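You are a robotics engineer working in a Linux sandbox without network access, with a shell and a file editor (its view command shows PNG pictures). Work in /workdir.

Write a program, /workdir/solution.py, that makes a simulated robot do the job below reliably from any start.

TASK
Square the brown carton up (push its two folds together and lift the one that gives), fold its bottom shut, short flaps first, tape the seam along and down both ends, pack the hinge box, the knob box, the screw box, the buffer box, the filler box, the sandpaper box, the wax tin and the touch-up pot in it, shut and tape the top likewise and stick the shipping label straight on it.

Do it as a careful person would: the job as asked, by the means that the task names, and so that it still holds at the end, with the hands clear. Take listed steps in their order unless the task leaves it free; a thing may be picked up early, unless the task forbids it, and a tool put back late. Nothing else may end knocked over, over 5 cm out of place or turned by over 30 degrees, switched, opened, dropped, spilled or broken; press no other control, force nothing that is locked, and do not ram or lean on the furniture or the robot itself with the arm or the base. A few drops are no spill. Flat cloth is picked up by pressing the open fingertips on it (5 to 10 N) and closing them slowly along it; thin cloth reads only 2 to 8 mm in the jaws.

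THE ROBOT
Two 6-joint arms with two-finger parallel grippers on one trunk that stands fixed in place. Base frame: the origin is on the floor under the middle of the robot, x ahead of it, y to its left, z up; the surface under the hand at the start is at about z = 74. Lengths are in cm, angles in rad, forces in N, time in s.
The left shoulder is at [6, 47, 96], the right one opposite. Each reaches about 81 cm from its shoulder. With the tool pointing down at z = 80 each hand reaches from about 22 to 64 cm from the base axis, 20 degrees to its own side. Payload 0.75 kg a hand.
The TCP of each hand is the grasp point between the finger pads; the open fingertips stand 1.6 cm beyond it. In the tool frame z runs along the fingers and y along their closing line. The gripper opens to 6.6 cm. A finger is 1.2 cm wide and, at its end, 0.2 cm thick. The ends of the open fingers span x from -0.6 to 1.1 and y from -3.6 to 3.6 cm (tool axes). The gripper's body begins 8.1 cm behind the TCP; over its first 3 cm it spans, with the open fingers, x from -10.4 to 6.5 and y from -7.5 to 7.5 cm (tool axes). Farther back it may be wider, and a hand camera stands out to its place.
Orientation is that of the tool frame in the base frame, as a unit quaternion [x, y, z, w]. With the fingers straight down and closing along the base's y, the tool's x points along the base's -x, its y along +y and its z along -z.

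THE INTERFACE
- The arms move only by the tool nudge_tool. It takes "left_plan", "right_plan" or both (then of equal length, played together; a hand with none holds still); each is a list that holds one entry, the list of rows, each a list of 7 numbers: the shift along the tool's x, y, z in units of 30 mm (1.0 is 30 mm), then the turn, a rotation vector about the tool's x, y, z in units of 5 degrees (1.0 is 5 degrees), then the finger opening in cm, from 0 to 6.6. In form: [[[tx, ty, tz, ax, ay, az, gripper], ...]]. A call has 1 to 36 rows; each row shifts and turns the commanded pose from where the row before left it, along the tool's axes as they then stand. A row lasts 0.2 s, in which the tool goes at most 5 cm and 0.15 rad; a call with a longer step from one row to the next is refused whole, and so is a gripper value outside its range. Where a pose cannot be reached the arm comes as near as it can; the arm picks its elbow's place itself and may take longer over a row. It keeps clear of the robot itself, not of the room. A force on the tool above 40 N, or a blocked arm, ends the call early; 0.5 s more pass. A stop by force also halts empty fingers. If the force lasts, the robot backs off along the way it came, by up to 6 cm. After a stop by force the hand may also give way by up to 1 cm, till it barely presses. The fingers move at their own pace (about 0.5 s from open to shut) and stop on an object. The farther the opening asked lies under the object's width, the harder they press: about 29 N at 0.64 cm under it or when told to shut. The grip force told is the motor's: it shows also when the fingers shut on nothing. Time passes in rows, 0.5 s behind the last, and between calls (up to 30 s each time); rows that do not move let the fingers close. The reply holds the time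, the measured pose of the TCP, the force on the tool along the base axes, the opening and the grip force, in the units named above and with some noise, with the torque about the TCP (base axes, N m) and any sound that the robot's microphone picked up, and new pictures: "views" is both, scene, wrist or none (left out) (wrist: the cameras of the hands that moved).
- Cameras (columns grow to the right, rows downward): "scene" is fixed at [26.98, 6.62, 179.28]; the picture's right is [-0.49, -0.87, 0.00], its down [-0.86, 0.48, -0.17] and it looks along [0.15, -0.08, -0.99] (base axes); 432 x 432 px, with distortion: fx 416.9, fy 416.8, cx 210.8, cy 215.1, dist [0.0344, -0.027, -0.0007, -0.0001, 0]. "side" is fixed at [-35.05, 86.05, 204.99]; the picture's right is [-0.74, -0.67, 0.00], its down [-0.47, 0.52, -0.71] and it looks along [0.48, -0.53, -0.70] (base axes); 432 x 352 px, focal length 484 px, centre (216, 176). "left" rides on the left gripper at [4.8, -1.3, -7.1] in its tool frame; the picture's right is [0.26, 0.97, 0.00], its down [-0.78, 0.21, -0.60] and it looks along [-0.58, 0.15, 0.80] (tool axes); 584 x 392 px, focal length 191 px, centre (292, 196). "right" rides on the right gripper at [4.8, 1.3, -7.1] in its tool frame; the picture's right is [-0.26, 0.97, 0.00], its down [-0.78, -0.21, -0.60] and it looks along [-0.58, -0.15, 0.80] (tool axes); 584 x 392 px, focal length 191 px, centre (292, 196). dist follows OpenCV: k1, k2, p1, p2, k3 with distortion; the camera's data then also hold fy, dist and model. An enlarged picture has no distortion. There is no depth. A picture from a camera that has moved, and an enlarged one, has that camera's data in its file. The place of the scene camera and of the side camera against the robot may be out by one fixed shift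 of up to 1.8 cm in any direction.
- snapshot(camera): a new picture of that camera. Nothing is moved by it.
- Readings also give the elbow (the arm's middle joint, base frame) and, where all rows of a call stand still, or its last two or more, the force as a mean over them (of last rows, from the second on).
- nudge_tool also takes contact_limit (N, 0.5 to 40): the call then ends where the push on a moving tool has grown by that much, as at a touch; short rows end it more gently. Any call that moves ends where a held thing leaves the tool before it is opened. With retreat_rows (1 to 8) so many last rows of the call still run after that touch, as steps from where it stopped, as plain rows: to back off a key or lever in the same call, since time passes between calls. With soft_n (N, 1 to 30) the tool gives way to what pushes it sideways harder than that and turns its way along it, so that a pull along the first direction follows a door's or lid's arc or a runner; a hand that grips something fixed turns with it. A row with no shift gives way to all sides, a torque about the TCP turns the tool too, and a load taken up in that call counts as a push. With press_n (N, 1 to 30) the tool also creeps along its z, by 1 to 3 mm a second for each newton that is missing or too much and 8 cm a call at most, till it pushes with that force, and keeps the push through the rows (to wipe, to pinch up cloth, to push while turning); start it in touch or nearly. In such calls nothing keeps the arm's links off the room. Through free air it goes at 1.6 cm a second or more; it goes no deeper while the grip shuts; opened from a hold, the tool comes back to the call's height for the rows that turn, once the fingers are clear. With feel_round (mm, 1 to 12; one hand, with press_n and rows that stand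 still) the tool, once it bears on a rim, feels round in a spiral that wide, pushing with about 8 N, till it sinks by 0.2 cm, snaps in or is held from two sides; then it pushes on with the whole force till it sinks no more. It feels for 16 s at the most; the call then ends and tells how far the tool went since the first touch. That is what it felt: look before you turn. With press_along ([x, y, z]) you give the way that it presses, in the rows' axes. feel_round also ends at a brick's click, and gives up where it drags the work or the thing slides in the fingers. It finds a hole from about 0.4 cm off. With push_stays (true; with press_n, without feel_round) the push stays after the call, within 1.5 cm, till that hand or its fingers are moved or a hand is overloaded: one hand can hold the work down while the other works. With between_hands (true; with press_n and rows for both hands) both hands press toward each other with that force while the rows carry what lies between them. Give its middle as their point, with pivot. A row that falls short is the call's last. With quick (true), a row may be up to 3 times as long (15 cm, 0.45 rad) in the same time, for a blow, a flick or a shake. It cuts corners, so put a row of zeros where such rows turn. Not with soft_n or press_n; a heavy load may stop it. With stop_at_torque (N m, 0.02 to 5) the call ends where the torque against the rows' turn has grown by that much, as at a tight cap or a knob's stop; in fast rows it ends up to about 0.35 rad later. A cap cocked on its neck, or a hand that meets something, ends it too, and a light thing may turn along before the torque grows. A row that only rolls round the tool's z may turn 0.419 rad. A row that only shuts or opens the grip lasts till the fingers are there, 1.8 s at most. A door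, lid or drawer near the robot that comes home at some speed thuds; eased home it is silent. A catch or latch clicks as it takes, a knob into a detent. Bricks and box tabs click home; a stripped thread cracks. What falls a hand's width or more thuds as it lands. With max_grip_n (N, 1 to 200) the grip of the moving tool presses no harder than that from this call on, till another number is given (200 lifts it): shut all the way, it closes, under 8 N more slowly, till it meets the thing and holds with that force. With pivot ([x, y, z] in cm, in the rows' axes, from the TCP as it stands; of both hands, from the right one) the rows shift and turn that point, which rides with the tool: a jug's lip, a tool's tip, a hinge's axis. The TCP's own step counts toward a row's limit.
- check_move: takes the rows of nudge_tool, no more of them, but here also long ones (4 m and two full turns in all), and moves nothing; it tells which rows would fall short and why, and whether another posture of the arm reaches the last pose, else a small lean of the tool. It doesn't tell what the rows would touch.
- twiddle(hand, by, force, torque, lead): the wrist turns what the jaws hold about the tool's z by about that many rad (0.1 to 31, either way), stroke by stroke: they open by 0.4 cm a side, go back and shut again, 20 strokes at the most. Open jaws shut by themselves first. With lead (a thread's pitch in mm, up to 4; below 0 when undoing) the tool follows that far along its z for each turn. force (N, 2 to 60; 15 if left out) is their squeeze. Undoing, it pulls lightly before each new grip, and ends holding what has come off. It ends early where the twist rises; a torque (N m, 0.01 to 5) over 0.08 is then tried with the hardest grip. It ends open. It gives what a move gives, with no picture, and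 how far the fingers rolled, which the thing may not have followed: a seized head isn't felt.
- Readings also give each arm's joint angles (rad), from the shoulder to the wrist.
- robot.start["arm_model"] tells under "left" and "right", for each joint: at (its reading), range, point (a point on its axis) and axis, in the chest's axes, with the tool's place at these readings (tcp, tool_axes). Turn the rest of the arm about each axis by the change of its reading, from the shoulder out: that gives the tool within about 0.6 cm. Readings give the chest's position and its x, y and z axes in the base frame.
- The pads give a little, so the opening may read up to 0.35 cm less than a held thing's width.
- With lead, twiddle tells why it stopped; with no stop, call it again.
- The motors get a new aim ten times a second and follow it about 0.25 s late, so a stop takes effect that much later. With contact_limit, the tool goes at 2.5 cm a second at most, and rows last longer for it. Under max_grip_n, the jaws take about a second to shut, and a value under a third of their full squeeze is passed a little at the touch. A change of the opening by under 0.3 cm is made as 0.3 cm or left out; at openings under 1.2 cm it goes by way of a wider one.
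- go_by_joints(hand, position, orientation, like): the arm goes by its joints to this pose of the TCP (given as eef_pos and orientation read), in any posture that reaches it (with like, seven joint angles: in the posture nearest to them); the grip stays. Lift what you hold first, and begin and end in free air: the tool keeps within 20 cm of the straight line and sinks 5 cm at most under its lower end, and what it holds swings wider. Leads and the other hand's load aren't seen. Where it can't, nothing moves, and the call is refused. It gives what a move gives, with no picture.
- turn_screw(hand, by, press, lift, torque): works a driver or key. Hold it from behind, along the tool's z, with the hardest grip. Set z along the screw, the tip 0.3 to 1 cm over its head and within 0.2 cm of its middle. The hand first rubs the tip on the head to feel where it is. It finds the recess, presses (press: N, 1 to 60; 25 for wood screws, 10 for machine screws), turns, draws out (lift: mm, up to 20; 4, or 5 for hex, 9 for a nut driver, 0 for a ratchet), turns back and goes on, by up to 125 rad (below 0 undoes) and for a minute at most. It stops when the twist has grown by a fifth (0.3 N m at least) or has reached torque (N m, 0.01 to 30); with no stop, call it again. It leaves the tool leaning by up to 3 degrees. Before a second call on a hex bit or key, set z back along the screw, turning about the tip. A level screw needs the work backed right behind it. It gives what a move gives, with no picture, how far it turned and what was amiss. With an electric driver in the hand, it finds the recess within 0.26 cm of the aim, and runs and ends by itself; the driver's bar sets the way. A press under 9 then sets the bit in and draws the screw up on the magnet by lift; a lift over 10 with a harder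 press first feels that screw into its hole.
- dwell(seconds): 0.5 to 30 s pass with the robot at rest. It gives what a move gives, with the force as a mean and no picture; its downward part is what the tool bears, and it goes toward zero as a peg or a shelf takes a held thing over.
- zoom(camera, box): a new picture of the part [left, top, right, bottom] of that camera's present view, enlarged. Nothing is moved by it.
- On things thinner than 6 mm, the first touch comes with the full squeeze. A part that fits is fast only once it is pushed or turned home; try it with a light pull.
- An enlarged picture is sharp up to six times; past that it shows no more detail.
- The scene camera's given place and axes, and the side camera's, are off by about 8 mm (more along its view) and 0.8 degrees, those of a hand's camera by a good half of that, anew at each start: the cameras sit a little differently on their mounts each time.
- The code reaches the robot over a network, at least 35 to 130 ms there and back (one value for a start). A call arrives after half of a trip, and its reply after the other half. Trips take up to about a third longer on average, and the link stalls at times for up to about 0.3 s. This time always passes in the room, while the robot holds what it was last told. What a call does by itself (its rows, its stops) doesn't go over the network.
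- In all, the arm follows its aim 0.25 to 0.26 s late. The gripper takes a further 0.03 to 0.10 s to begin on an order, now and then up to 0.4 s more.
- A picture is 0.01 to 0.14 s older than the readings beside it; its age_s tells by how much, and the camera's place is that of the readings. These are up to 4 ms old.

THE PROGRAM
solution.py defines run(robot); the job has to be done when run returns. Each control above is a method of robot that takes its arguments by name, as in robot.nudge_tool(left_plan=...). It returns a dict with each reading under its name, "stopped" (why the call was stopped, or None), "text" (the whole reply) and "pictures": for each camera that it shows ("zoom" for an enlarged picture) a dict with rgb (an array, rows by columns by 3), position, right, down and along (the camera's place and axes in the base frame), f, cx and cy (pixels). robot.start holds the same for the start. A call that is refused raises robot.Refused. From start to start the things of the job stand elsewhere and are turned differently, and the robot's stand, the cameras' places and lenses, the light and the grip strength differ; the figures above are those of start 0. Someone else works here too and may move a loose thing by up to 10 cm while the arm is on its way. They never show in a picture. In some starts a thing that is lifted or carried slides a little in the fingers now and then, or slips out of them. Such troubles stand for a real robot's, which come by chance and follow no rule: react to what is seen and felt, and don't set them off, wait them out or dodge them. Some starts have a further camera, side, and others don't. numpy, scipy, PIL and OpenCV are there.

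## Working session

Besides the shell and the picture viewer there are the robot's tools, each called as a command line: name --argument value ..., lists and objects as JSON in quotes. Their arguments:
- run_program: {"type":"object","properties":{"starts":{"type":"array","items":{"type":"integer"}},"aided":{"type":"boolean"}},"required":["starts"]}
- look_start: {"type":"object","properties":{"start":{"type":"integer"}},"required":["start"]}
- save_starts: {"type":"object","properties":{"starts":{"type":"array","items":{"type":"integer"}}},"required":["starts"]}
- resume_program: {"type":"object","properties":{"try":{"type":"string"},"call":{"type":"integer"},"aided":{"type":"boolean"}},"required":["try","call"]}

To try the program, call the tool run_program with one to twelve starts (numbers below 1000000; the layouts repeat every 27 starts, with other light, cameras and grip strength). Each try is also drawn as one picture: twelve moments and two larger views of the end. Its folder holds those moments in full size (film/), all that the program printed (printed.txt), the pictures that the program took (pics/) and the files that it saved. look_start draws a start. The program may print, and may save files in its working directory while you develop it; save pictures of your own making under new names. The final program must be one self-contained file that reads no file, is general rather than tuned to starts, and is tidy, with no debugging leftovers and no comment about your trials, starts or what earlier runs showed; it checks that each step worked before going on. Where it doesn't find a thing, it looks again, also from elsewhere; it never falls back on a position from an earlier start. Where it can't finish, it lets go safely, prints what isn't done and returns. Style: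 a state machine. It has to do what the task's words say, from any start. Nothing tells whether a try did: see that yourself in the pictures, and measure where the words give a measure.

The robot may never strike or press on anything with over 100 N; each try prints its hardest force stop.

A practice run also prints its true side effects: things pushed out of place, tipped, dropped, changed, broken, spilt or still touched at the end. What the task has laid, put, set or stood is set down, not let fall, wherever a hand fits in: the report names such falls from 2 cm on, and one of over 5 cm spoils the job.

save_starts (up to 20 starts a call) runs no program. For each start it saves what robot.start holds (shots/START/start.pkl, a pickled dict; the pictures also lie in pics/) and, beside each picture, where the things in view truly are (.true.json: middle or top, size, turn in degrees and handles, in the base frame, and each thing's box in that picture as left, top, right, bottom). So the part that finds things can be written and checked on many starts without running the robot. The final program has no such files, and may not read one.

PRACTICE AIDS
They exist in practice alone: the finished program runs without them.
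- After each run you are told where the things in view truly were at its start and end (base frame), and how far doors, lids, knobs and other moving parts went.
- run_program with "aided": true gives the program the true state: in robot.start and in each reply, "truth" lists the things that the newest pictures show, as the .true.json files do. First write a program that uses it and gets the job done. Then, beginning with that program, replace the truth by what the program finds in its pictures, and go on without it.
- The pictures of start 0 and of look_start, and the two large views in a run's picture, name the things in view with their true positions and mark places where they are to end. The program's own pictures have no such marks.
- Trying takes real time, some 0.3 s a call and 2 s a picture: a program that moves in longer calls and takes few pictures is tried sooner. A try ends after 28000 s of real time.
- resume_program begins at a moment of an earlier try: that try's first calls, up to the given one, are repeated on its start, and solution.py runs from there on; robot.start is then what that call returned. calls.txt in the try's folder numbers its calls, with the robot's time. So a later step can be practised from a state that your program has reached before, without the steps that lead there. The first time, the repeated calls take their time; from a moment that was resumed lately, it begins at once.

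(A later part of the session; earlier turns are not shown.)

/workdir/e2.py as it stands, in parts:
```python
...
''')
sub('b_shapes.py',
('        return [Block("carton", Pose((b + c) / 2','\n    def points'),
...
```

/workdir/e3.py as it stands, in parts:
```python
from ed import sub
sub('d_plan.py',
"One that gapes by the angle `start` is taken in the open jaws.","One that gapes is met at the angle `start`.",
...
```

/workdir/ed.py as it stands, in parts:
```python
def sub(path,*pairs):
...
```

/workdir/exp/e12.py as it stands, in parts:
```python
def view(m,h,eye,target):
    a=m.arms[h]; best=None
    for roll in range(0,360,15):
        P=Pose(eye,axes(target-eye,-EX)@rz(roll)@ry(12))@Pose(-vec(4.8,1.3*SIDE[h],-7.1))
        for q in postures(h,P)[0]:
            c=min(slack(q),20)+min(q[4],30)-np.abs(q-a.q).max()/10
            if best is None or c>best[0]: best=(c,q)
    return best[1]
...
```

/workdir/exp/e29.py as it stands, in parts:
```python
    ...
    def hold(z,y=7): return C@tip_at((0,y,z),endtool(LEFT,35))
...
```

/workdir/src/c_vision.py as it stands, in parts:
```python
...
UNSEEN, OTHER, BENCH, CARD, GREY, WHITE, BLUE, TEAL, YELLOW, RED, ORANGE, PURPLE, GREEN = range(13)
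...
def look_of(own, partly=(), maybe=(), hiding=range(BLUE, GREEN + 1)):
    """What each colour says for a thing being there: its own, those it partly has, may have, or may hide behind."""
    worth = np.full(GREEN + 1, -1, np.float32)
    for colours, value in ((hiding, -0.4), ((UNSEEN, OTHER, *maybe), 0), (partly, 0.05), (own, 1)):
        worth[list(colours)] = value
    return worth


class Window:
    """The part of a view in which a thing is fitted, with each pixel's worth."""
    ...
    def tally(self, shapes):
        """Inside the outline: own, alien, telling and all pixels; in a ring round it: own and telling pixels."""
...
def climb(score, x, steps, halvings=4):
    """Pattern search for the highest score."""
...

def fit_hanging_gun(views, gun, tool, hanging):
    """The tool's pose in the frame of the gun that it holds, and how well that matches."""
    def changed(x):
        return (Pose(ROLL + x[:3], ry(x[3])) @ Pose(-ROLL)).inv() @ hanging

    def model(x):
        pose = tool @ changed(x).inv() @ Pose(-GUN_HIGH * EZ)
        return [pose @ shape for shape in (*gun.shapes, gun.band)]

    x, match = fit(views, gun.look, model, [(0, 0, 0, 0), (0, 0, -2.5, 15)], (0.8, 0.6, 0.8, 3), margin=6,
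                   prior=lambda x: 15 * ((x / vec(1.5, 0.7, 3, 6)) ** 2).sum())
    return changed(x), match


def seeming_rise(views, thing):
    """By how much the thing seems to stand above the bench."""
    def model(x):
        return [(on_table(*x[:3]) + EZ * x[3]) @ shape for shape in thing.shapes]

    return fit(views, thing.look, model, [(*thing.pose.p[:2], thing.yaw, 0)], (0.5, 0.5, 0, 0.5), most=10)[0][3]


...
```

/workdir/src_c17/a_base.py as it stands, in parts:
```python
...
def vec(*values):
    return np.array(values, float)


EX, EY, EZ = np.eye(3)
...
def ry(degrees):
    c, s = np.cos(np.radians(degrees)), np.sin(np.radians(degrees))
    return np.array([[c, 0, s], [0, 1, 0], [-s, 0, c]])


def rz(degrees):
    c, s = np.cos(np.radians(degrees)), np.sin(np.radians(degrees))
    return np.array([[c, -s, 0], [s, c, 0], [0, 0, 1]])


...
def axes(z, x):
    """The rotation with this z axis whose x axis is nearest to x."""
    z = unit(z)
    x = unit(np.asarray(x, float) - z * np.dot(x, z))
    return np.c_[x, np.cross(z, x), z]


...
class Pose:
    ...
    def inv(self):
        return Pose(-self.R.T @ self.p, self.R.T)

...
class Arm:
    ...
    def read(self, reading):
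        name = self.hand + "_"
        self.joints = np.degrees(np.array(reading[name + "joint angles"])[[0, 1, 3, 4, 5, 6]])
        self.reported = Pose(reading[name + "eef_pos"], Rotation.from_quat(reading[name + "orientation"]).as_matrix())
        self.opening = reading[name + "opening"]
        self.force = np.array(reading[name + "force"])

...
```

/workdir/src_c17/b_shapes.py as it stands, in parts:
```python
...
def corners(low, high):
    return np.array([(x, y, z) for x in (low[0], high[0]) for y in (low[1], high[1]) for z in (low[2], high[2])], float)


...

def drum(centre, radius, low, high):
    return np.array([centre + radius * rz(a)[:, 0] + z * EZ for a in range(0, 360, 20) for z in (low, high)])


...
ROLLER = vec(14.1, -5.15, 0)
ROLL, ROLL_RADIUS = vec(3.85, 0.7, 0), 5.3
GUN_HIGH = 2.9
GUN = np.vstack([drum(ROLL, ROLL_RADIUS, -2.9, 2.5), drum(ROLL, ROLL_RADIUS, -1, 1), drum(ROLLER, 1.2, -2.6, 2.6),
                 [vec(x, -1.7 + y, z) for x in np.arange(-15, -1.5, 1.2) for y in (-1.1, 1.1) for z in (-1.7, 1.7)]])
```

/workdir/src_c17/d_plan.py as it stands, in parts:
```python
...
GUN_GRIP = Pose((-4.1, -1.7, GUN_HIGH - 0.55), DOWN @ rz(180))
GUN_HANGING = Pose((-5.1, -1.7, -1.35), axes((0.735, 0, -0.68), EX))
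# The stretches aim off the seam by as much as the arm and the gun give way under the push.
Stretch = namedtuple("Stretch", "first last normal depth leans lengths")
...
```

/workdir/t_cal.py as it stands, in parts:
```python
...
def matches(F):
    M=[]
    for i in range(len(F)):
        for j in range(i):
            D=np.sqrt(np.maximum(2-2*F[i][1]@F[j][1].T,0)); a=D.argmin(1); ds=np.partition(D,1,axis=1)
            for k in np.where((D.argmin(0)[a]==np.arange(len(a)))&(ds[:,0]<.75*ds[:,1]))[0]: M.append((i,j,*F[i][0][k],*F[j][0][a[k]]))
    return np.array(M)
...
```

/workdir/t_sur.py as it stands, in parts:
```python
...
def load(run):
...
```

```bash
cd /workdir && ls runs | grep ^092; for s in 114 133 126 121; do ./tp.sh 092 $s 1 | head -4 | cut -c1-1500; done; cat t_far.py | head -20; cat tp.sh sm.sh dr.sh mk.sh
```

```text
092_start108
092_start110
092_start112
092_start114
092_start117
092_start119
092_start121
092_start123
092_start126
092_start128
092_start131
092_start133

 @138  N:*[-0.1,-13.8,-2.9,L-17]-[0.2,-13.8,-2.2,L-17]-[-0.1,-13.8,-0.8,L-18]*[0.0,-13.3,0.7,L-17] S:*[-0.2,-12.6,1.3,L-11]--[0.1,-10.6,1.3,L-11]*-*-*--[0.3,-3.2,1.5,L-11]*--[0.9,-0.1,1.4,L-8]*-*-*-*-*-*[1.5,10.7,1.4,L16] F:*[-0.4,13.9,-2.3,L57]-[-0.3,13.8,-3.0,L57]*[-0.3,13.9,-4.0,L56]-[-0.3,13.9,-5.1,L56]<3.4>(0.0/0.40)-[-0.8,14.0,-5.9,L54]<3.4>(1.1/0.30)-[-0.1,14.0,-5.9,L54]<3.4>(-1.1/0.30)-[-2.2,14.1,-5.9,L54]<3.4>(2.0/0.30)-[0.6,14.0,-6.0,L54] =15
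 @240  N:*[0.3,-13.8,-3.0,L-17]-[0.6,-13.9,-2.2,L-16]*[0.6,-13.8,-1.1,L-17]*[0.3,-13.2,0.8,L-17] S:-[0.5,-11.9,1.4,L-12]-[0.3,-10.9,1.4,L-12]-[0.3,-9.9,1.4,L-12]<1>(0.0/0.40)-[0.2,-10.8,1.4,L-12]<1>(1.1/0.30)-[1.4,-10.6,1.5,L-13]<1>(-1.1/0.30)-[-0.8,-10.8,1.5,L-12]<1>(2.0/0.30)-[2.1,-10.7,1.5,L-12]<3>(0.0/0.00)-*-*-*-*-*[0.6,0.3,1.4,L-8]-*--[0.9,4.4,1.4,L-3]**-*-*-[1.0,11.6,1.4,L16]<23.4>(0.0/0.40)-[1.0,11.9,1.4,L16]<23.4>(1.1/0.30)-[2.2,12.0,1.2,L15]<23.4>(-1.1/0.30)-[-0.3,11.8,1.4,L15]<23.4>(2.0/0.30)-[2.9,12.3,1.0,L15] F:*[1.0,13.4,-0.9,L62]*[1.2,13.3,-1.8,L62]-[1.1,13.5,-2.9,L62]*[1.1,13.5,-3.9,L62] =16
 @594  N:*[0.3,-13.6,-2.9,L-16]-[0.1,-13.6,-1.9,L-16]*[-0.1,-13.6,-1.0,L-16]*[0.3,-13.1,0.7,L-17] S:-[0.2,-11.8,1.3,L-12]-[-0.2,-10.5,1.4,L-13]*-*-*-*-*-*[-0.1,0.5,1.5,L-9]-*--[0.2,4.4,1.5,L-4]**-*-*-[-0.3,11.1,1.5,L17] F:*[0.3,13.3,0.2,L63]*[0.0,13.7,-1.7,L62]*[0.1,13.6,-2.8,L62]-[-0.3,13.6,-3.8,L62] =17

 @119  N:*[-0.4,-14.0,-3.6,L-17]-[-0.3,-14.0,-2.4,L-17]*[-0.5,-13.8,-1.3,L-17]-[-0.6,-13.8,-0.2,L-17] S:-[-0.2,-11.8,1.4,L-13]*-*-*-**-*-*[-0.2,0.3,1.5,L-9]--[-0.1,2.3,1.5,L-8]-[-0.1,3.1,1.4,L-6]<14>(0.0/0.40)*--[-0.5,4.1,1.5,L-4]**-*-*-[-0.6,11.2,1.4,L15] F:*[-0.3,13.2,-0.8,L61]*[-0.3,13.4,-2.4,L60]-[-0.5,13.5,-3.4,L59]*[-0.6,13.3,-4.3,L60] =17
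 @423  N:*[-0.3,-13.4,-3.7,L-19]-[-0.3,-13.5,-2.9,L-18]-[-0.5,-13.4,-1.8,L-19]-[-0.5,-13.3,-0.8,L-19]<2>(0.0/0.40)-[-0.6,-13.4,-2.0,L-17]<2>(1.1/0.30)-[0.6,-13.5,-2.1,L-17]<2>(-1.1/0.30)-[-1.5,-13.5,-1.9,L-17]<2>(2.0/0.30)-[1.7,-13.3,-2.2,L-17] S:*[-0.1,-13.3,0.3,L-11]**-*-*-*-*--[-0.3,0.0,1.4,L-12]*-*-*--[-1.3,6.5,1.6,L4]-[-1.7,7.5,1.5,L7]<19>(0.0/0.40)-[-1.9,6.7,1.6,L4]<19>(1.1/0.30)-[-1.6,6.8,1.6,L4]<19>(-1.1/0.30)-[-5.2,6.7,1.7,L4]<19>(2.0/0.30)-[-2.9,6.7,1.8,L4]<21>(0.0/0.00)--[-4.2,9.6,1.8,L13]-[-4.1,10.8,1.8,L15]<22>(0.0/0.40)-[-4.3,9.9,1.7,L12]<22>(1.1/0.30)-[-3.0,9.8,1.7,L12]<22>(-1.1/0.30)-[-5.3,9.5,1.7,L14]<22>(2.0/0.30)-[-2.7,9.8,1.7,L13] TROUBLE 
 @528  N:*[-0.4,-13.3,-3.3,L-17]-[-0.4,-13.4,-2.6,L-17]*[-0.5,-13.4,-1.5,L-17]-[-0.5,-13.4,-0.6,L-17] S:*[-0.3,-11.0,1.4,L-14]-**--[-0.9,-6.5,1.4,L-14]*-*--[-0.6,-1.3,1.5,L-12]**[-0.8,0.9,1.5,L-10]-*-*-*-*-*-[-0.9,11.7,1.4,L15] F:*[-1.0,13.9,-0.9,L60]*[-1.0,13.7,-2.1,L60]-[-1.3,13.8,-3.0,L60]*[-1.3,13.8,-4.1,L60] =17

 @153  N:-[-0.2,-13.9,-4.2,L-15]<0>(0.0/0.40)*[0.1,-13.7,-4.5,L-13]*[-0.1,-13.7,-3.5,L-13]-[-0.4,-13.7,-2.7,L-13]-[-0.4,-13.8,-1.9,L-13] S:*[-0.5,-11.0,1.4,L-13]-*-*-*-*-*-*[-0.8,0.8,1.4,L-10]-*-*-*--[-1.0,8.0,1.4,L8]*-*[-0.9,10.7,1.4,L16] F:-[-2.2,13.8,-3.0,L55]-[-2.5,13.9,-4.2,L55]-[-2.5,14.0,-5.1,L54]<1>(0.0/0.40)-[-3.3,14.3,-4.9,L51]<1>(1.1/0.30)-[-2.5,14.2,-5.0,L51]<1>(-1.1/0.30)-[-5.0,14.2,-4.7,L51]<1>(2.0/0.30)-[-2.3,14.3,-4.7,L51]<3>(0.0/0.00)-[-4.1,14.3,-6.7,L52]<3.4>(0.0/0.40)-[-3.8,14.5,-7.4,L50]<3.4>(1.1/0.30)-S[-3.6,14.4,-10.1,L52]<3.4>(-1.1/0.30)-[-5.4,14.4,-6.0,L50]<3.4>(2.0/0.30)-[-2.6,14.4,-9.4,L52] TROUBLE 
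 @264  N:-[-0.4,-13.7,-2.9,L-20]<0>(0.0/0.40)-[-0.6,-13.6,-3.0,L-21]<0>(1.1/0.30)-[0.8,-13.9,-3.2,L-20]<0>(-1.1/0.30)-[-1.4,-13.7,-3.1,L-20]<0>(2.0/0.30)-[1.5,-13.7,-3.2,L-21](0.0/0.00)-[-0.5,-14.0,-2.0,L-21]-[-1.0,-14.3,-1.0,L-21]-[-0.9,-14.3,-0.1,L-21]<2>(0.0/0.40)-[-0.9,-13.7,-1.2,L-21]<2>(1.1/0.30)-[0.3,-13.9,-1.0,L-21]<2>(-1.1/0.30)-[-1.7,-13.6,-0.9,L-21]<2>(2.0/0.30)-[1.3,-14.0,-1.0,L-20] S:-[-0.9,-14.6,0.5,L-13]-[-0.7,-13.5,0.5,L-13]*--[-0.4,-11.1,1.5,L-13]-[-0.3,-9.9,1.5,L-13]<4>(0.0/0.40)-[-0.9,-10.6,1.4,L-15]<4>(1.1/0.30)-[0.2,-10.7,1.4,L-15]<4>(-1.1/0.30)-[-2.0,-10.8,1.5,L-15]<4>(2.0/0.30)-[1.5,-10.4,1.4,L-16] TROUBLE 
 @347  N:-[-6.1,-13.7,-3.5,L-19]<0>(0.0/0.40)-[-5.9,-13.8,-3.8,L-17]<0>(1.1/0.30)-[-5.0,-13.8,-3.9,L-18]<0>(-1.1/0.30)-[-7.9,-13.4,-3.6,L-18]<0>(2.0/0.30)-[-5.4,-13.9,-3.6,L-18](0.0/0.00)-[-7.9,-13.5,-2.5,L-19]-[-8.0,-13.5,-1.4,L-19]-[-8.0,-13.6,-0.6,L-18]<2>(0.0/0.40)-[-7.9,-13.6,-1.8,L-17]<2>(1.1/0.30)-[-7.9,-13.4,-1.5,L-19]<2>(-1.1/0.30)-[-10.6,-12.6,-1.4,L-18]<2>(2.0/0.30)-[-7.9,-13.7,-1.6,L-18] S:-[-10.2,-13.5,-0.1,L-11]-[-9.9,-12.8,0.2,L-11]-[-11.2,-11.3,-0.0,L-11]<1>(0.0/0.40)-[-11.9,-12.4,-0.3,L-11]<1>(1.1/0.30)-[-10.7,-12.9,-0.4,L-11]<1>(-1.1/0.30)-[-12.7,-11.7,-0.0,L-11]<1>(2.0/0.30)-[-9.9,-13.3,-0.3,L-11] TROUBLE 

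 @134  N:*[-0.2,-14.2,-3.6,L-14]-[-0.4,-14.1,-2.6,L-14]*[-0.4,-14.1,-1.6,L-14]-[-0.4,-14.0,-0.6,L-15] S:*[-0.3,-12.0,1.4,L-11]-*-*-*-*-*-*[-0.1,0.3,1.5,L-8]-*-*-*-*-*-[-0.5,11.4,1.4,L16] F:*[-1.0,13.4,-1.9,L61]*[-1.3,13.4,-2.9,L60]-[-1.8,13.5,-4.1,L59]-[-1.8,13.5,-5.1,L59]<3.4>(0.0/0.40)-[-2.9,13.7,-6.1,L56]<3.4>(1.1/0.30)-[-2.7,13.9,-9.4,L58] TROUBLE 
 @232  N:-[-0.6,-14.0,-3.1,L-19]<0>(0.0/0.40)-[-0.7,-13.8,-2.8,L-20]<0>(1.1/0.30)-[0.5,-13.9,-3.0,L-20]<0>(-1.1/0.30)-[-1.8,-13.9,-3.0,L-20]<0>(2.0/0.30)-[1.4,-14.0,-2.9,L-20](0.0/0.00)-[-1.0,-14.6,-2.2,L-20]-[-1.3,-14.4,-1.0,L-20]-[-1.2,-14.5,0.1,L-20]<2>(0.0/0.40)-[-0.9,-13.8,-1.1,L-20]<2>(1.1/0.30)-[0.1,-13.9,-1.0,L-20]<2>(-1.1/0.30)-[-2.1,-13.9,-1.1,L-20]<2>(2.0/0.30)-[0.9,-14.0,-1.0,L-20] S:-[-1.3,-14.6,0.5,L-12]-[-1.0,-13.9,0.6,L-11]-[-1.2,-13.4,0.7,L-11]<1>(0.0/0.40)-[-1.0,-14.0,0.4,L-12]<1>(1.1/0.30)-[-0.0,-14.1,0.5,L-12]<1>(-1.1/0.30)-[-2.4,-14.1,0.4,L-11]<1>(2.0/0.30)-[1.0,-14.1,0.5,L-12] TROUBLE 
 @313  N:-[-4.3,-13.8,-2.6,L-19]<0>(0.0/0.40)-[-5.3,-13.8,-3.1,L-18]<0>(1.1/0.30)-[-4.6,-14.0,-3.0,L-18]<0>(-1.1/0.30)-[-6.7,-13.7,-2.9,L-18]<0>(2.0/0.30)-[-3.8,-13.9,-2.7,L-18](0.0/0.00)-[-6.0,-13.8,-1.6,L-19]-[-5.9,-13.8,-0.7,L-19]-[-6.2,-13.6,0.3,L-19]<2>(0.0/0.40)-[-6.5,-13.7,-1.1,L-18]<2>(1.1/0.30)-[-5.3,-13.8,-0.9,L-18]<2>(-1.1/0.30)-[-7.7,-13.6,-1.1,L-18]<2>(2.0/0.30)-[-4.5,-13.8,-0.8,L-18] S:-[-6.7,-13.6,1.0,L-11]-[-6.4,-12.8,1.1,L-11]-[-6.2,-11.6,1.5,L-11]<1>(0.0/0.40)-[-6.8,-13.4,0.6,L-10]<1>(1.1/0.30)-[-5.5,-13.0,0.9,L-10]<1>(-1.1/0.30)-[-7.5,-12.4,1.2,L-11]<1>(2.0/0.30)-[-4.5,-12.9,0.8,L-11] TROUBLE 
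from t_sur import *
def state(run,name_n):
    f=open('runs/%s/state.pkl'%run,'rb')
    while 1:
        k,d=pickle.load(f)
        if k==name_n: return d
if __name__=='__main__':
  for run,n,trim in (('092_start121',134,(0.04,.15,1.14)),('092_start126',153,(-.17,.13,.85)),('092_start114',138,(0,.1,1))):
    d=state(run,n); top=d['carton'].top; a=d['arms'][RIGHT]; sk=plan_skew(top,GUN_HANGING)
    print(run,d['carton'].values[:3],'skew',sk,a.offsets)
    for aside,dp,cm in ((0,0,0),(0,0,3),(0,.4,3.4),(1.1,.3,3.4),(-1.1,.3,3.4),(2,.3,3.4),(1.1,.3,1),(2,.3,1)):
        p=FAR_END.first+(FAR_END.last-FAR_END.first)*cm/3
        o=[]
        for pt in (p+.3*EY,p-EY*2*(1+dp)):
            pose=gun_at(top,pt+aside*EX+trim,66,sk)@GUN_HANGING; q=postures(RIGHT,pose)[0][0]; o.append((q-a.offsets).round())
        print(aside,dp,cm,*o,pose.p.round(1),chain(RIGHT,q)[1].round(1),chain(RIGHT,q)[0].round(1))
#!/bin/bash
# tp.sh run start : compact tape passes
awk '/^STATE tape/{printf "\n @%s ",$3;k=""} /^  TAPE/{if($2!=k){printf " %s:",$2;k=$2;c=-1}; v=$4"/"$5; if($3!=c+1)printf "<%s>",$3; c=$3; if(v!=w&&!(v=="0.0/0.00"&&$3==0))printf "(%s)",v; w=v; printf "%s%s",($6=="RIP"?"*":"-"),($8=="SNAP"?"S":""); if($9!="."&&T)printf "[%s]",$9; n=$7} /^STATE return_gun/{printf " =%s",n} /^TROUBLE/{printf " TROUBLE "} END{print ""}' T=$3 $(ls -d runs/$1*_start$2|tail -1)/log.txt
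#!/bin/bash
# sm.sh runprefix : short summary
for d in $(ls -d runs/$1*_start* | sort -t t -k3 -n); do echo "== ${d#runs/} $(awk '/^STATE/{if($2!=p){if(c>1)printf "x%d",c; printf " %s",$2;c=0};c++;p=$2}' $d/log.txt | sed 's/ survey//; s/ fold_short fold_long/ FOLD/g; s/ fetch_gun tape return_gun check_seam/ TAPE/g; s/ take_label lay_label press_label finish/ LABEL/; s/ open_up assess/ OPEN/g; s/ recover/ R/g' | cut -c1-300) | $(grep -E '^END' $d/log.txt | cut -d' ' -f2-5) | wall $(grep 'CARTON assess lying' $d/log.txt | sed -E 's/.*wall \[([0-9]*).*/\1/' | head -6| tr '\n' ' ')"; grep -E "^TROUBLE|^FAIL|NOTE${2:+|$2}" $d/log.txt | grep -vE "NOTE.*(passed its limit|heard: snap, rip)" | sed 's/ (the readings are.*//; s/the force on the tool passed its limit at//; s/stopped in //' | cut -c1-130 | head -${3:-5}; done
#!/bin/bash
# dr.sh starts : dry runs, warnings grouped
python3 dry.py $1; cd /tmp/dry; L=$( [ $1 = all ] && seq 0 26 || echo $1 | tr , ' ')
for k in $L; do grep -E '^FAIL|^TROUBLE' $k/log.txt | cut -c1-140 | sed "s/^/$k /"; grep WARN $k/log.txt | sed -E 's/ at [0-9]+\/[0-9]+//g; s/ q=\[[^]]*\]//g; s/ -?[0-9.]+(;|$)/\1/g; s/ +WARN //' | sort -u | sed "s/$/@$k/"; done | awk -F@ 'NF==1{print;next}{a[$1]=a[$1]" "$2}END{for(k in a)print k":"a[k]}' | sort | cut -c1-170
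#!/bin/bash
cat src/[a-e]_*.py src/dev.py "$@" > solution.py; python3 -m py_compile solution.py
```

```bash
cd /workdir && cp -r src src_c18 && cat ed.py && cat > /tmp/e1.py <<'EOF'
import sys; sys.path.insert(0,'/workdir')
from ed import sub
sub('b_shapes.py','''GUN = np.vstack([drum(ROLL''','''GUN_HANGING = Pose((-5.1, -1.7, -1.35), axes((0.735, 0, -0.68), EX))
GUN = np.vstack([drum(ROLL''')
sub('b_shapes.py','''def drum(centre, radius, low, high):
    return np.array([centre + radius * rz(a)[:, 0] + z * EZ for a in range(0, 360, 20) for z in (low, high)])''',
'''def drum(centre, radius, low, high, step=20):
    return np.array([centre + radius * rz(a)[:, 0] + z * EZ for a in range(0, 360, step) for z in (low, high)])''')
open('/workdir/src/b_shapes.py','a').write('''

def held_gun(x=0, y=0, z=0, swing=0, pry=0):
    """The gun in the tool's frame, shifted in the fingers, swung about their closing line and prying them apart."""
    return GUN_HANGING.inv() @ Pose(GUN_HANGING.p + (x, y, z), ry(swing) @ rz(pry)) @ Pose(-GUN_HANGING.p)
''')
sub('d_plan.py','''GUN_HANGING = Pose((-5.1, -1.7, -1.35), axes((0.735, 0, -0.68), EX))
''','')
s=open('/workdir/src/c_vision.py').read()
a=s.index('def fit_hanging_gun'); b=s.index('def seeming_rise')
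s=s[:a]+'''def fit_held_gun(view, last, firmness):
    """How the gun sits in the fingers of the hand that took this view (see held_gun), and how well that matches."""
    centre = ROLL + vec(-0.6, 0.15, 0.2)
    parts = drum(centre, ROLL_RADIUS, -2.9, 2.5, 10), drum(centre, 3.65, 2.5, 2.5, 10), corners((-9.6, -2.65, -1.2), (-2.85, -0.75, 1.8))
    tool = view.arm.pose
    view.pose = tool @ view.seat @ view.arm.mount
    whole, red = (Window(view, look_of(colours, hiding=()), tool @ held_gun() @ np.vstack(parts), 1)
                  for colours in ([RED, ORANGE, CARD], [RED]))

    def score(x):
        roll, hub, handle = (tool @ held_gun(*x) @ part for part in parts)
        return (whole.score([roll, handle]) + red.score([hub, handle])) / red.weight - firmness * ((x - last)[:3] ** 2).sum()

    seat = climb(score, last, (0.3, 0.2, 0.3, 2, 2), 3)[1]
    own, _, _, area, _, _ = red.tally([tool @ held_gun(*seat) @ part for part in parts[1:]])
    return seat, own / max(area, 1)


'''+s[b:]
open('/workdir/src/c_vision.py','w').write(s)
EOF
python3 /tmp/e1.py; cat t_sur.py | head -20
```

```text
def sub(path,*pairs):
    s=open('/workdir/src/'+path).read()
    for a,b in zip(pairs[::2],pairs[1::2]):
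        if isinstance(a,tuple):
            assert s.count(a[0])==1,(a[0],s.count(a[0])); i=s.index(a[0]); j=s.index(a[1],i+1) if a[1] else len(s); s=s[:i]+b+s[j:]
        else:
            assert s.count(a)==1,(a,s.count(a)); s=s.replace(a,b)
    open('/workdir/src/'+path,'w').write(s)
import sys,glob,pickle,time,json,os,types
for f in ('a_base','b_shapes','c_vision','d_plan','e_job'): exec(open('/workdir/src/%s.py'%f).read())
m=types.ModuleType('devmod'); sys.modules['devmod']=m; vars(m).update({k:v for k,v in globals().items() if isinstance(v,type)})
from tools import save,mont,pic,truth
np.set_printoptions(precision=2,suppress=True,linewidth=200)
PAINT=np.uint8([(0,0,0),(255,0,255),(60,90,60),(180,140,90),(130,130,130),(255,255,255),(0,0,255),(0,200,200),(255,255,0),(255,0,0),(255,128,0),(140,0,200),(0,255,0)])
def load(run):
    arms=pickle.load(open(run+'/state.pkl','rb'))[1]['arms']; V=[]
    P={h:sorted(glob.glob(run+'/pics/*_%s.png'%h))[:9] for h in SIDE}
    cam=lambda p:Pose(p['position'],axes(p['along'],p['right']))
    seat={h:arms[h].reported.inv()@cam(pic(P[h][0])) for h in SIDE}
    for k,poses in enumerate(SURVEY):
        for h,pose in zip(SIDE,poses):
            a=arms[h]; g=postures(h,pose)[0][0]; a.commands(np.linspace(a.aim,g,10)[1:]); p=pic(P[h][k+1])
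            a.reported=cam(p)@seat[h].inv(); a.joints=inverse(h,a.reported,g); V.append(View(a,p))
    return V
def calibrated(run):
    f='/tmp/sur_%s.pkl'%os.path.basename(run)
    if os.path.exists(f):
        V=pickle.load(open(f,'rb'))
```

```bash
cd /workdir && cat > t_hold6.py <<'EOF'
from t_far import *
D=pickle.load(open('/tmp/hold.pkl','rb'))
E={k:[] for k in('N','S0','S','F')}; M=[]
for run,ps in D.items():
    for k,o in enumerate(ps):
        if run[-3:] in('121','126') and k: continue
        x=np.zeros(5); rows=[]
        for name,aside,rip,true,v in o['rows']:
            x,m=fit_held_gun(v,x,5000 if rows else 300); M.append(m)
            T=o['top'].inv()@v.arm.pose
            rows.append((name,aside,rip,true,x,T@held_gun()@ROLLER-true[:3],T@held_gun(*x[:4])@ROLLER-true[:3],T@held_gun(*x)@ROLLER-true[:3],m))
        for key in E:
            sel=[np.r_[r[5],r[6],r[7],r[4]] for r in rows if r[0][0]==key[0] and (key[0]!='S' or (float(r[0][1:])<10)==(key=='S0'))][:4]
            if sel and run[-2:]!='60': E[key].append(np.mean(sel,axis=0))
        print(run,k,'first',rows[0][4].round(1),'last',rows[-1][4].round(1),'m %.2f %.2f'%(min(r[8] for r in rows),np.mean([r[8] for r in rows])))
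for key,e in E.items():
    e=np.array(e); print(' ',key,len(e),*[(e[:,i:i+3].mean(0).round(1),e[:,i:i+3].std(0).round(2)) for i in(0,3,6)],'x',e[:,9:].mean(0).round(1),e[:,9:].std(0).round(1))
EOF
python3 t_hold6.py | sed 's/array//g'
```

```text
091_start60 0 first [-0.4 -0.1  0.2  0.2  3. ] last [ 0.  -0.1  0.8 -0.8 -6.8] m 0.72 0.81
091_start60 1 first [-0.4 -0.2  0.2  1.2  2.2] last [  0.7  -0.5   0.9  -1.5 -11. ] m 0.59 0.73
091_start62 0 first [-0.6 -0.2  0.3  5.  -2.2] last [-0.4  0.   0.3  4.2 -8. ] m 0.51 0.76
091_start65 0 first [-0.5 -0.2  0.1  5.5 -1. ] last [-0.1  0.1  0.   4.2 -6.2] m 0.63 0.81
091_start66 0 first [0.  0.  1.  6.8 5. ] last [ 0.4  0.   0.9 -5.2 -5. ] m 0.66 0.74
091_start69 0 first [-0.4 -0.   0.1  1.2  0.5] last [ -0.4  -0.    0.3  -8.5 -10.5] m 0.51 0.73
091_start69 1 first [-0.5 -0.1  0.2 -0.2  2.8] last [ 0.1 -0.1  0.2 -8.2 -7.5] m 0.57 0.76
091_start70 0 first [-0.5 -0.3  0.3  4.   1.8] last [ 0.2  0.   0.5  0.2 -8.5] m 0.56 0.75
091_start71 0 first [-0.4 -0.1  0.2  2.   0. ] last [-0.4  0.   0.2 -5.2 -6.5] m 0.79 0.85
091_start75 0 first [-0.5 -0.1  0.   3.   1.2] last [-0.2  0.2  0.  -1.2 -6.8] m 0.76 0.86
091_start78 0 first [-0.2 -0.1  0.6  1.5 -1. ] last [ 0.4 -0.1  0.9  0.2 -8.2] m 0.61 0.74
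091_start80 0 first [-0.3 -0.1  0.4  1.2 -0.2] last [-0.1  0.1  0.7 -0.2 -6.2] m 0.67 0.81
091_start83 0 first [-0.5 -0.   0.1  1.5  2.2] last [-0.3  0.1  0.  -0.5 -1.2] m 0.77 0.86
092_start108 0 first [-0.3 -0.   0.2  1.   1. ] last [-0.3  0.1  0.2 -4.8 -5. ] m 0.67 0.80
092_start110 0 first [-0.4 -0.2  0.3  2.5 -1. ] last [ 0.  -0.   0.3  0.8 -6. ] m 0.54 0.74
092_start112 0 first [-0.4 -0.   0.2  1.   2. ] last [-0.3 -0.1  0.4 -6.8 -6.2] m 0.66 0.79
092_start114 0 first [-0.4 -0.1  0.4  0.8  0. ] last [-0.3 -0.2  0.5 -9.5 -8. ] m 0.59 0.77
092_start114 1 first [-0.5 -0.2  0.2  2.5  0. ] last [-0.3  0.   0.2  0.  -4.8] m 0.59 0.83
092_start114 2 first [-0.4 -0.  -0.2  2.8  1.2] last [-0.2  0.  -0.3 -3.2 -2.5] m 0.69 0.84
092_start117 0 first [-0.4 -0.1  0.   2.5  1. ] last [-0.4  0.1  0.3  1.5 -7.2] m 0.70 0.84
092_start119 0 first [-0.6 -0.1 -0.1  0.2  2. ] last [-0.4  0.2  0.1  1.  -4.5] m 0.48 0.74
092_start121 0 first [-0.3 -0.1  0.2  1.   2. ] last [-0.3 -0.1  0.5 -7.2 -6.5] m 0.64 0.79
092_start123 0 first [-0.6 -0.2  0.1  3.8  1. ] last [-0.3  0.1  0.1  2.  -6.8] m 0.53 0.74
092_start126 0 first [-0.4 -0.1  0.4  1.5  1. ] last [ -0.2  -0.3   0.8  -2.8 -12. ] m 0.67 0.75
092_start128 0 first [-0.3 -0.2  0.3  1.2  2.5] last [-0.2 -0.1  0.8 -2.2 -5.5] m 0.73 0.83
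092_start128 1 first [-0.6 -0.2  0.4  3.5  2.2] last [-0.3 -0.   0.6 -5.8 -5. ] m 0.77 0.82
092_start128 2 first [-0.5 -0.1  0.5  4.5 -1.2] last [-0.4  0.   0.5  2.5 -2.8] m 0.77 0.84
092_start128 3 first [-0.3 -0.   0.2  3.  -0.2] last [-0.5  0.   0.4  3.  12.5] m 0.78 0.88
092_start128 4 first [-0.4 -0.1  0.2  3.5 -1. ] last [-0.4  0.   0.3 -4.2 -9.2] m 0.74 0.86
092_start133 0 first [-0.4 -0.2  0.2  3.   0. ] last [-0.1 -0.   0.  -3.2 -5.5] m 0.63 0.80
092_start133 1 first [-0.3 -0.1  0.3  1.8  0. ] last [ -0.2  -0.1   0.  -15.8  -1.2] m 0.81 0.86
092_start133 2 first [-0.4 -0.2  0.2  2.   0.5] last [-0.2  0.   0.3 -4.  -5.5] m 0.70 0.80
  N 30 (([-0.8,  1. ,  0.5]), ([0.64, 0.46, 0.41])) (([-0.2,  1. ,  0.8]), ([0.55, 0.44, 0.4 ])) (([-0.2,  0.8,  0.7]), ([0.56, 0.53, 0.42])) x [-0.4 -0.1  0.3  2.5  0.8] [0.1 0.1 0.2 1.6 1.5]
  S0 30 (([-0.6,  0.4,  0.2]), ([0.78, 0.66, 0.33])) (([0. , 0.4, 0.4]), ([0.47, 0.66, 0.3 ])) (([0. , 0.7, 0.6]), ([0.47, 0.64, 0.41])) x [-0.3 -0.1  0.3  2.9 -1.1] [0.1 0.1 0.2 1.4 1. ]
  S 30 (([0.2, 0.2, 0. ]), ([1.06, 0.65, 0.38])) (([0.4, 0.2, 0.3]), ([0.44, 0.65, 0.32])) (([0.4, 0.7, 0.4]), ([0.44, 0.67, 0.35])) x [-0.3 -0.   0.3  1.8 -1.6] [0.2 0.1 0.2 2.3 0.9]
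  F 29 (([ 1.3, -0.7,  1.3]), ([1.39, 0.77, 0.9 ])) (([ 0.6, -0.5,  1.3]), ([0.65, 0.75, 0.76])) (([ 0.8,  0.6, -0. ]), ([0.63, 0.59, 0.24])) x [-0.2  0.   0.4 -1.  -5.1] [0.2 0.1 0.3 3.5 2.8]
```

```bash
cd /workdir && cat >> t_hold6.py <<'EOF'
for key,e in E.items():
    e=np.array(e); x=e[:,9:]; A=np.c_[x[:,2],x[:,3],np.ones(len(e))]; c=np.linalg.lstsq(A,-e[:,0],rcond=None)[0]
    r=e[:,0]+x[:,3]*.335*(1 if key!='F' else 1)
    print(key,'coef z,swing,1',c.round(2),'res %.2f'%(A@c+e[:,0]).std(),' swing only %.2f %.2f'%(r.mean(),r.std()), 'z vs xshift',np.polyfit(x[:,0],e[:,2],1).round(2))
EOF
python3 t_hold6.py | tail -4
```

```text
N coef z,swing,1 [-2.14  0.22  0.84] res 0.43  swing only 0.02 0.71 z vs xshift [0.8  0.79]
S0 coef z,swing,1 [-2.16  0.36  0.27] res 0.39  swing only 0.36 0.64 z vs xshift [0.72 0.42]
S coef z,swing,1 [-2.24  0.36 -0.05] res 0.31  swing only 0.78 0.63 z vs xshift [0.93 0.31]
F coef z,swing,1 [-2.6   0.31 -0.02] res 0.46  swing only 0.93 0.86 z vs xshift [2.28 1.71]
```

```bash
cd /workdir && cat > t_hold7.py <<'EOF'
from t_far import *
D=pickle.load(open('/tmp/hold.pkl','rb'))
def go(bias,steps,k):
    bias=vec(*bias); centre=ROLL+bias
    parts=drum(centre,ROLL_RADIUS,-2.9,2.5,10),drum(centre,3.65,2.5,2.5,10),corners((-9,-2.8,-1.4),(-2.25,-.9,1.6))+bias
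    def fit1(view,last):
        tool=view.arm.pose; view.pose=tool@view.seat@view.arm.mount
        whole,red=(Window(view,look_of(c,hiding=()),tool@held_gun()@np.vstack(parts),1) for c in([RED,ORANGE,CARD],[RED]))
        def score(x):
            roll,hub,handle=(tool@held_gun(*x)@p for p in parts)
            return (whole.score([roll,handle])+red.score([hub,handle]))/red.weight-k*(np.array(x)[:3]**2).sum()
        seat=climb(score,last,steps,3)[1]
        own,_,_,area,_,_=red.tally([tool@held_gun(*seat)@p for p in parts[1:]]); return seat,own/max(area,1)
    E={k:[] for k in('N','S0','S','F')}; M=[]; J=[]
    for run,ps in D.items():
        for n,o in enumerate(ps):
            if run[-3:] in('121','126') and n: continue
            x=np.zeros(5); rows=[]
            for name,aside,rip,true,v in o['rows']:
                x,m=fit1(v,x); M.append(m); T=o['top'].inv()@v.arm.pose
                rows.append((name,np.r_[T@held_gun(*x[:4])@ROLLER-true[:3],T@held_gun(*x)@ROLLER-true[:3],x]))
            for key in E:
                sel=[r[1] for r in rows if r[0][0]==key[0] and (key[0]!='S' or (float(r[0][1:])<10)==(key=='S0'))][:4]
                if sel and run[-2:]!='60': E[key].append(np.mean(sel,axis=0)); J+=list(np.array(sel)[:,0]-E[key][-1][0])
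    print(bias,steps,k,'m',np.percentile(M,[0,5,50]).round(2),'jitter %.2f'%np.std(J))
    for key,e in E.items():
        e=np.array(e); print(' ',key,*[(e[:,i:i+3].mean(0).round(1),e[:,i:i+3].std(0).round(2)) for i in(0,3)],'x',e[:,6:].mean(0).round(1),e[:,6:].std(0).round(1))
go((-.95,.1,.5),(0,0,0,2,2),0); go((-.95,.1,.5),(.3,0,0,2,2),300); go((-.95,.1,.3),(.3,.2,0,2,2),300);go((-.95,.1,.15),(.3,.2,0,2,2),300)
EOF
python3 t_hold7.py | sed 's/array//g; s/[()]//g'
```

```text
[-0.95  0.1   0.5 ] 0, 0, 0, 2, 2 0 m [0.45 0.56 0.83] jitter 0.17
  N [0.2, 1. , 0.4], [0.66, 0.46, 0.43] [0.2, 0.7, 0.3], [0.66, 0.61, 0.54] x [0.  0.  0.  3.  0.9] [0.  0.  0.  2.7 1.6]
  S0 [0.2, 0.4, 0.1], [0.59, 0.66, 0.34] [0.2, 0.9, 0.4], [0.59, 0.64, 0.54] x [ 0.   0.   0.   2.3 -1.5] [0.  0.  0.  3.1 1.6]
  S [0.4, 0.2, 0. ], [0.6 , 0.64, 0.38] [0.4, 1. , 0.2], [0.59, 0.72, 0.48] x [ 0.   0.   0.   0.6 -2.5] [0.  0.  0.  3.8 2.1]
  F [ 0.4, -0.6,  1.2], [0.67, 0.72, 0.81] [ 0.8,  0.8, -0.4], [0.67, 0.94, 0.48] x [ 0.   0.   0.  -2.5 -6.4] [0.  0.  0.  4.3 4. ]
[-0.95  0.1   0.5 ] 0.3, 0, 0, 2, 2 300 m [0.44 0.58 0.84] jitter 0.18
  N [0.2, 1. , 0.5], [0.63, 0.46, 0.37] [0.2, 0.7, 0.3], [0.63, 0.6 , 0.44] x [-0.1  0.   0.   3.   0.9] [0.2 0.  0.  2.5 1.6]
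  S0 [0.2, 0.4, 0.1], [0.54, 0.65, 0.27] [0.3, 0.8, 0.2], [0.53, 0.6 , 0.35] x [ 0.   0.   0.   2.6 -1.1] [0.2 0.  0.  2.9 0.9]
  S [ 0.4,  0.2, -0. ], [0.51, 0.65, 0.27] [0.4, 0.9, 0.1], [0.51, 0.61, 0.29] x [ 0.   0.   0.   0.7 -2.1] [0.3 0.  0.  3.6 1.1]
  F [ 0.6, -0.8,  1.1], [0.46, 0.78, 0.74] [ 0.9,  0.3, -0.2], [0.49, 0.56, 0.23] x [ 0.2  0.   0.  -2.  -5.1] [0.4 0.  0.  4.2 2.8]
[-0.95  0.1   0.3 ] 0.3, 0.2, 0, 2, 2 300 m [0.47 0.64 0.87] jitter 0.17
  N [-0.4,  1.1,  0.5], [0.52, 0.44, 0.4 ] [-0.4,  0.9,  0.4], [0.52, 0.54, 0.43] x [-0.  -0.1  0.   1.2  0.4] [0.2 0.1 0.  2.  1.4]
  S0 [-0.1,  0.4, -0.1], [0.39, 0.65, 0.27] [-0.1,  0.7,  0. ], [0.39, 0.62, 0.33] x [ 0.2  0.   0.   1.5 -0.8] [0.3 0.1 0.  2.5 0.8]
  S [-0. ,  0.2, -0.2], [0.31, 0.66, 0.29] [-0. ,  0.8, -0.1], [0.3 , 0.61, 0.31] x [ 0.2  0.   0.  -0.6 -1.8] [0.3 0.1 0.  3.5 1.1]
  F [ 0.2, -0.9,  1. ], [0.52, 0.76, 0.7 ] [ 0.5,  0.1, -0.2], [0.54, 0.57, 0.23] x [ 0.4  0.1  0.  -3.2 -4.7] [0.4 0.1 0.  4.4 2.6]
[-0.95  0.1   0.15] 0.3, 0.2, 0, 2, 2 300 m [0.51 0.68 0.89] jitter 0.15
  N [-0.8,  1.1,  0.4], [0.5 , 0.44, 0.41] [-0.8,  1. ,  0.4], [0.5 , 0.51, 0.43] x [ 0.1 -0.   0.   0.1  0.3] [0.2 0.1 0.  2.  1.3]
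  S0 [-0.5,  0.4, -0.1], [0.39, 0.66, 0.27] [-0.5,  0.7, -0. ], [0.38, 0.61, 0.34] x [ 0.3  0.1  0.   0.3 -0.8] [0.3 0.1 0.  2.4 0.9]
  S [-0.3,  0.1, -0.2], [0.32, 0.66, 0.29] [-0.3,  0.7, -0.2], [0.32, 0.6 , 0.33] x [ 0.4  0.1  0.  -1.5 -1.7] [0.3 0.1 0.  3.3 1.3]
  F [-0.2, -1. ,  1. ], [0.47, 0.74, 0.69] [ 0.1, -0. , -0.2], [0.48, 0.58, 0.22] x [ 0.5  0.1  0.  -4.4 -4.6] [0.3 0.1 0.  4.3 2.7]
```

```bash
cd /workdir && grep -h NOTE runs/09[0-2]*/log.txt runs/08*/log.txt | sed -E 's/^ +NOTE [0-9]+ [a-z_]+:[0-9]+ //; s/[0-9]+(\.[0-9]+)?/N/g' | sort | uniq -c | sort -rn | head -20 | cut -c1-520
```

```text
     43 stopped in row N (right hand): the force on the tool passed its limit at N N (the readings are from after the stop); the commanded pose is now the measured one
     41 stopped in row N (left hand): the force on the tool passed its limit at N N (the readings are from after the stop); the commanded pose is now the measured one
     10 right hand out of reach, approached as far as the arm can: row N (row N: the arm is stretched; short by N cm and N rad)
     10 left hand out of reach, approached as far as the arm can: row N (row N: the arm would meet the robot's body; short by N cm and N rad)
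      9 heard: thud
      8 stopped in row N (right hand): the arm was blocked; the commanded pose is now the measured one
      8 stopped in row N (left hand): the held thing left the tool; the commanded pose is now the measured one
      5 stopped in row N (left hand): the arm was blocked (hand on something outside); the commanded pose is now the measured one
      4 stopped in row N (left hand): the arm was blocked; the commanded pose is now the measured one
      4 right hand out of reach, approached as far as the arm can: row N (row N: the arm would meet the robot's body; short by N cm and N rad)
      3 heard: snap, rip
      2 stopped in row N (right hand): the held thing left the tool; the commanded pose is now the measured one
      2 left hand out of reach, approached as far as the arm can: row N (row N: the arm can't take that pose from this posture; short by N cm and N rad)
      1 stopped in row N (right hand): the force on the tool passed its limit at N N (the readings are from after the stop) (hand on the other arm); the commanded pose is now the measured one
      1 stopped in row N (left hand): the force on the tool changed by as much as was asked; the commanded pose now lies on the row's line, as far along as the tool got
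      1 right hand out of reach, approached as far as the arm can: row N (row N: the arm would meet the robot's body; short by N cm and N rad) heard: snap
      1 right hand out of reach, approached as far as the arm can: row N (row N: the arm can't take that pose from this posture; short by N cm and N rad)
      1 heard: thud stopped in row N (left hand): the arm was blocked (hand on something outside); the commanded pose is now the measured one
      1 heard: snap, rip stopped in row N (right hand): the arm was blocked; the commanded pose is now the measured one
      1 heard: rip, rip
```

```bash
cd /workdir && python3 - <<'EOF'
import re,glob,numpy as np,collections
E=collections.defaultdict(list)
for f in glob.glob('runs/09[12]*/log.txt'):
    for l in open(f):
        m=re.match(r'(\d+) \d+ (park|measure_carton|locate|hover|pick|meet_folds|measure_gun|fetch_gun|find_laid_label):(\d+) +([lr]) \[[^]]*\] e\[([^]]*)\]',l)
        if m and 'stopped' not in l and 'out of reach' not in l:
            E[m[2],m[3] if m[2] in('measure_gun',) else ''].append((np.linalg.norm(np.array(m[5].split(),float)),f[5:-8],m[1]))
for k,v in sorted(E.items()):
    e=np.array([x[0] for x in v]); print(k,len(e),np.percentile(e,[50,95,99]).round(1),collections.Counter(x[1] for x in v if x[0]>1.4).most_common(7))
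EOF
```

```text
('fetch_gun', '') 242 [0.4 0.8 1.1] [('092_start121', 2)]
('find_laid_label', '') 4 [0.5 0.6 0.6] []
('locate', '') 504 [0.3 0.6 0.8] []
('measure_carton', '') 783 [0.2 0.9 3.7] [('092_start126', 10), ('092_start121', 8), ('092_start128', 6), ('092_start117', 5), ('091_start83', 2), ('092_start108', 2), ('092_start131', 1)]
('measure_gun', '2121') 39 [0.6 1.2 3.3] [('092_start126', 1)]
('measure_gun', '2126') 78 [0.5 4.4 4.5] [('092_start121', 8), ('092_start128', 6), ('092_start126', 6), ('092_start117', 2)]
('meet_folds', '') 74 [0.4 0.6 0.7] []
('park', '') 489 [0.2 0.7 2.2] [('092_start126', 5), ('092_start121', 4), ('092_start128', 3), ('092_start117', 1), ('092_start114', 1)]
('pick', '') 507 [0.2 0.5 0.7] [('092_start117', 1)]
```

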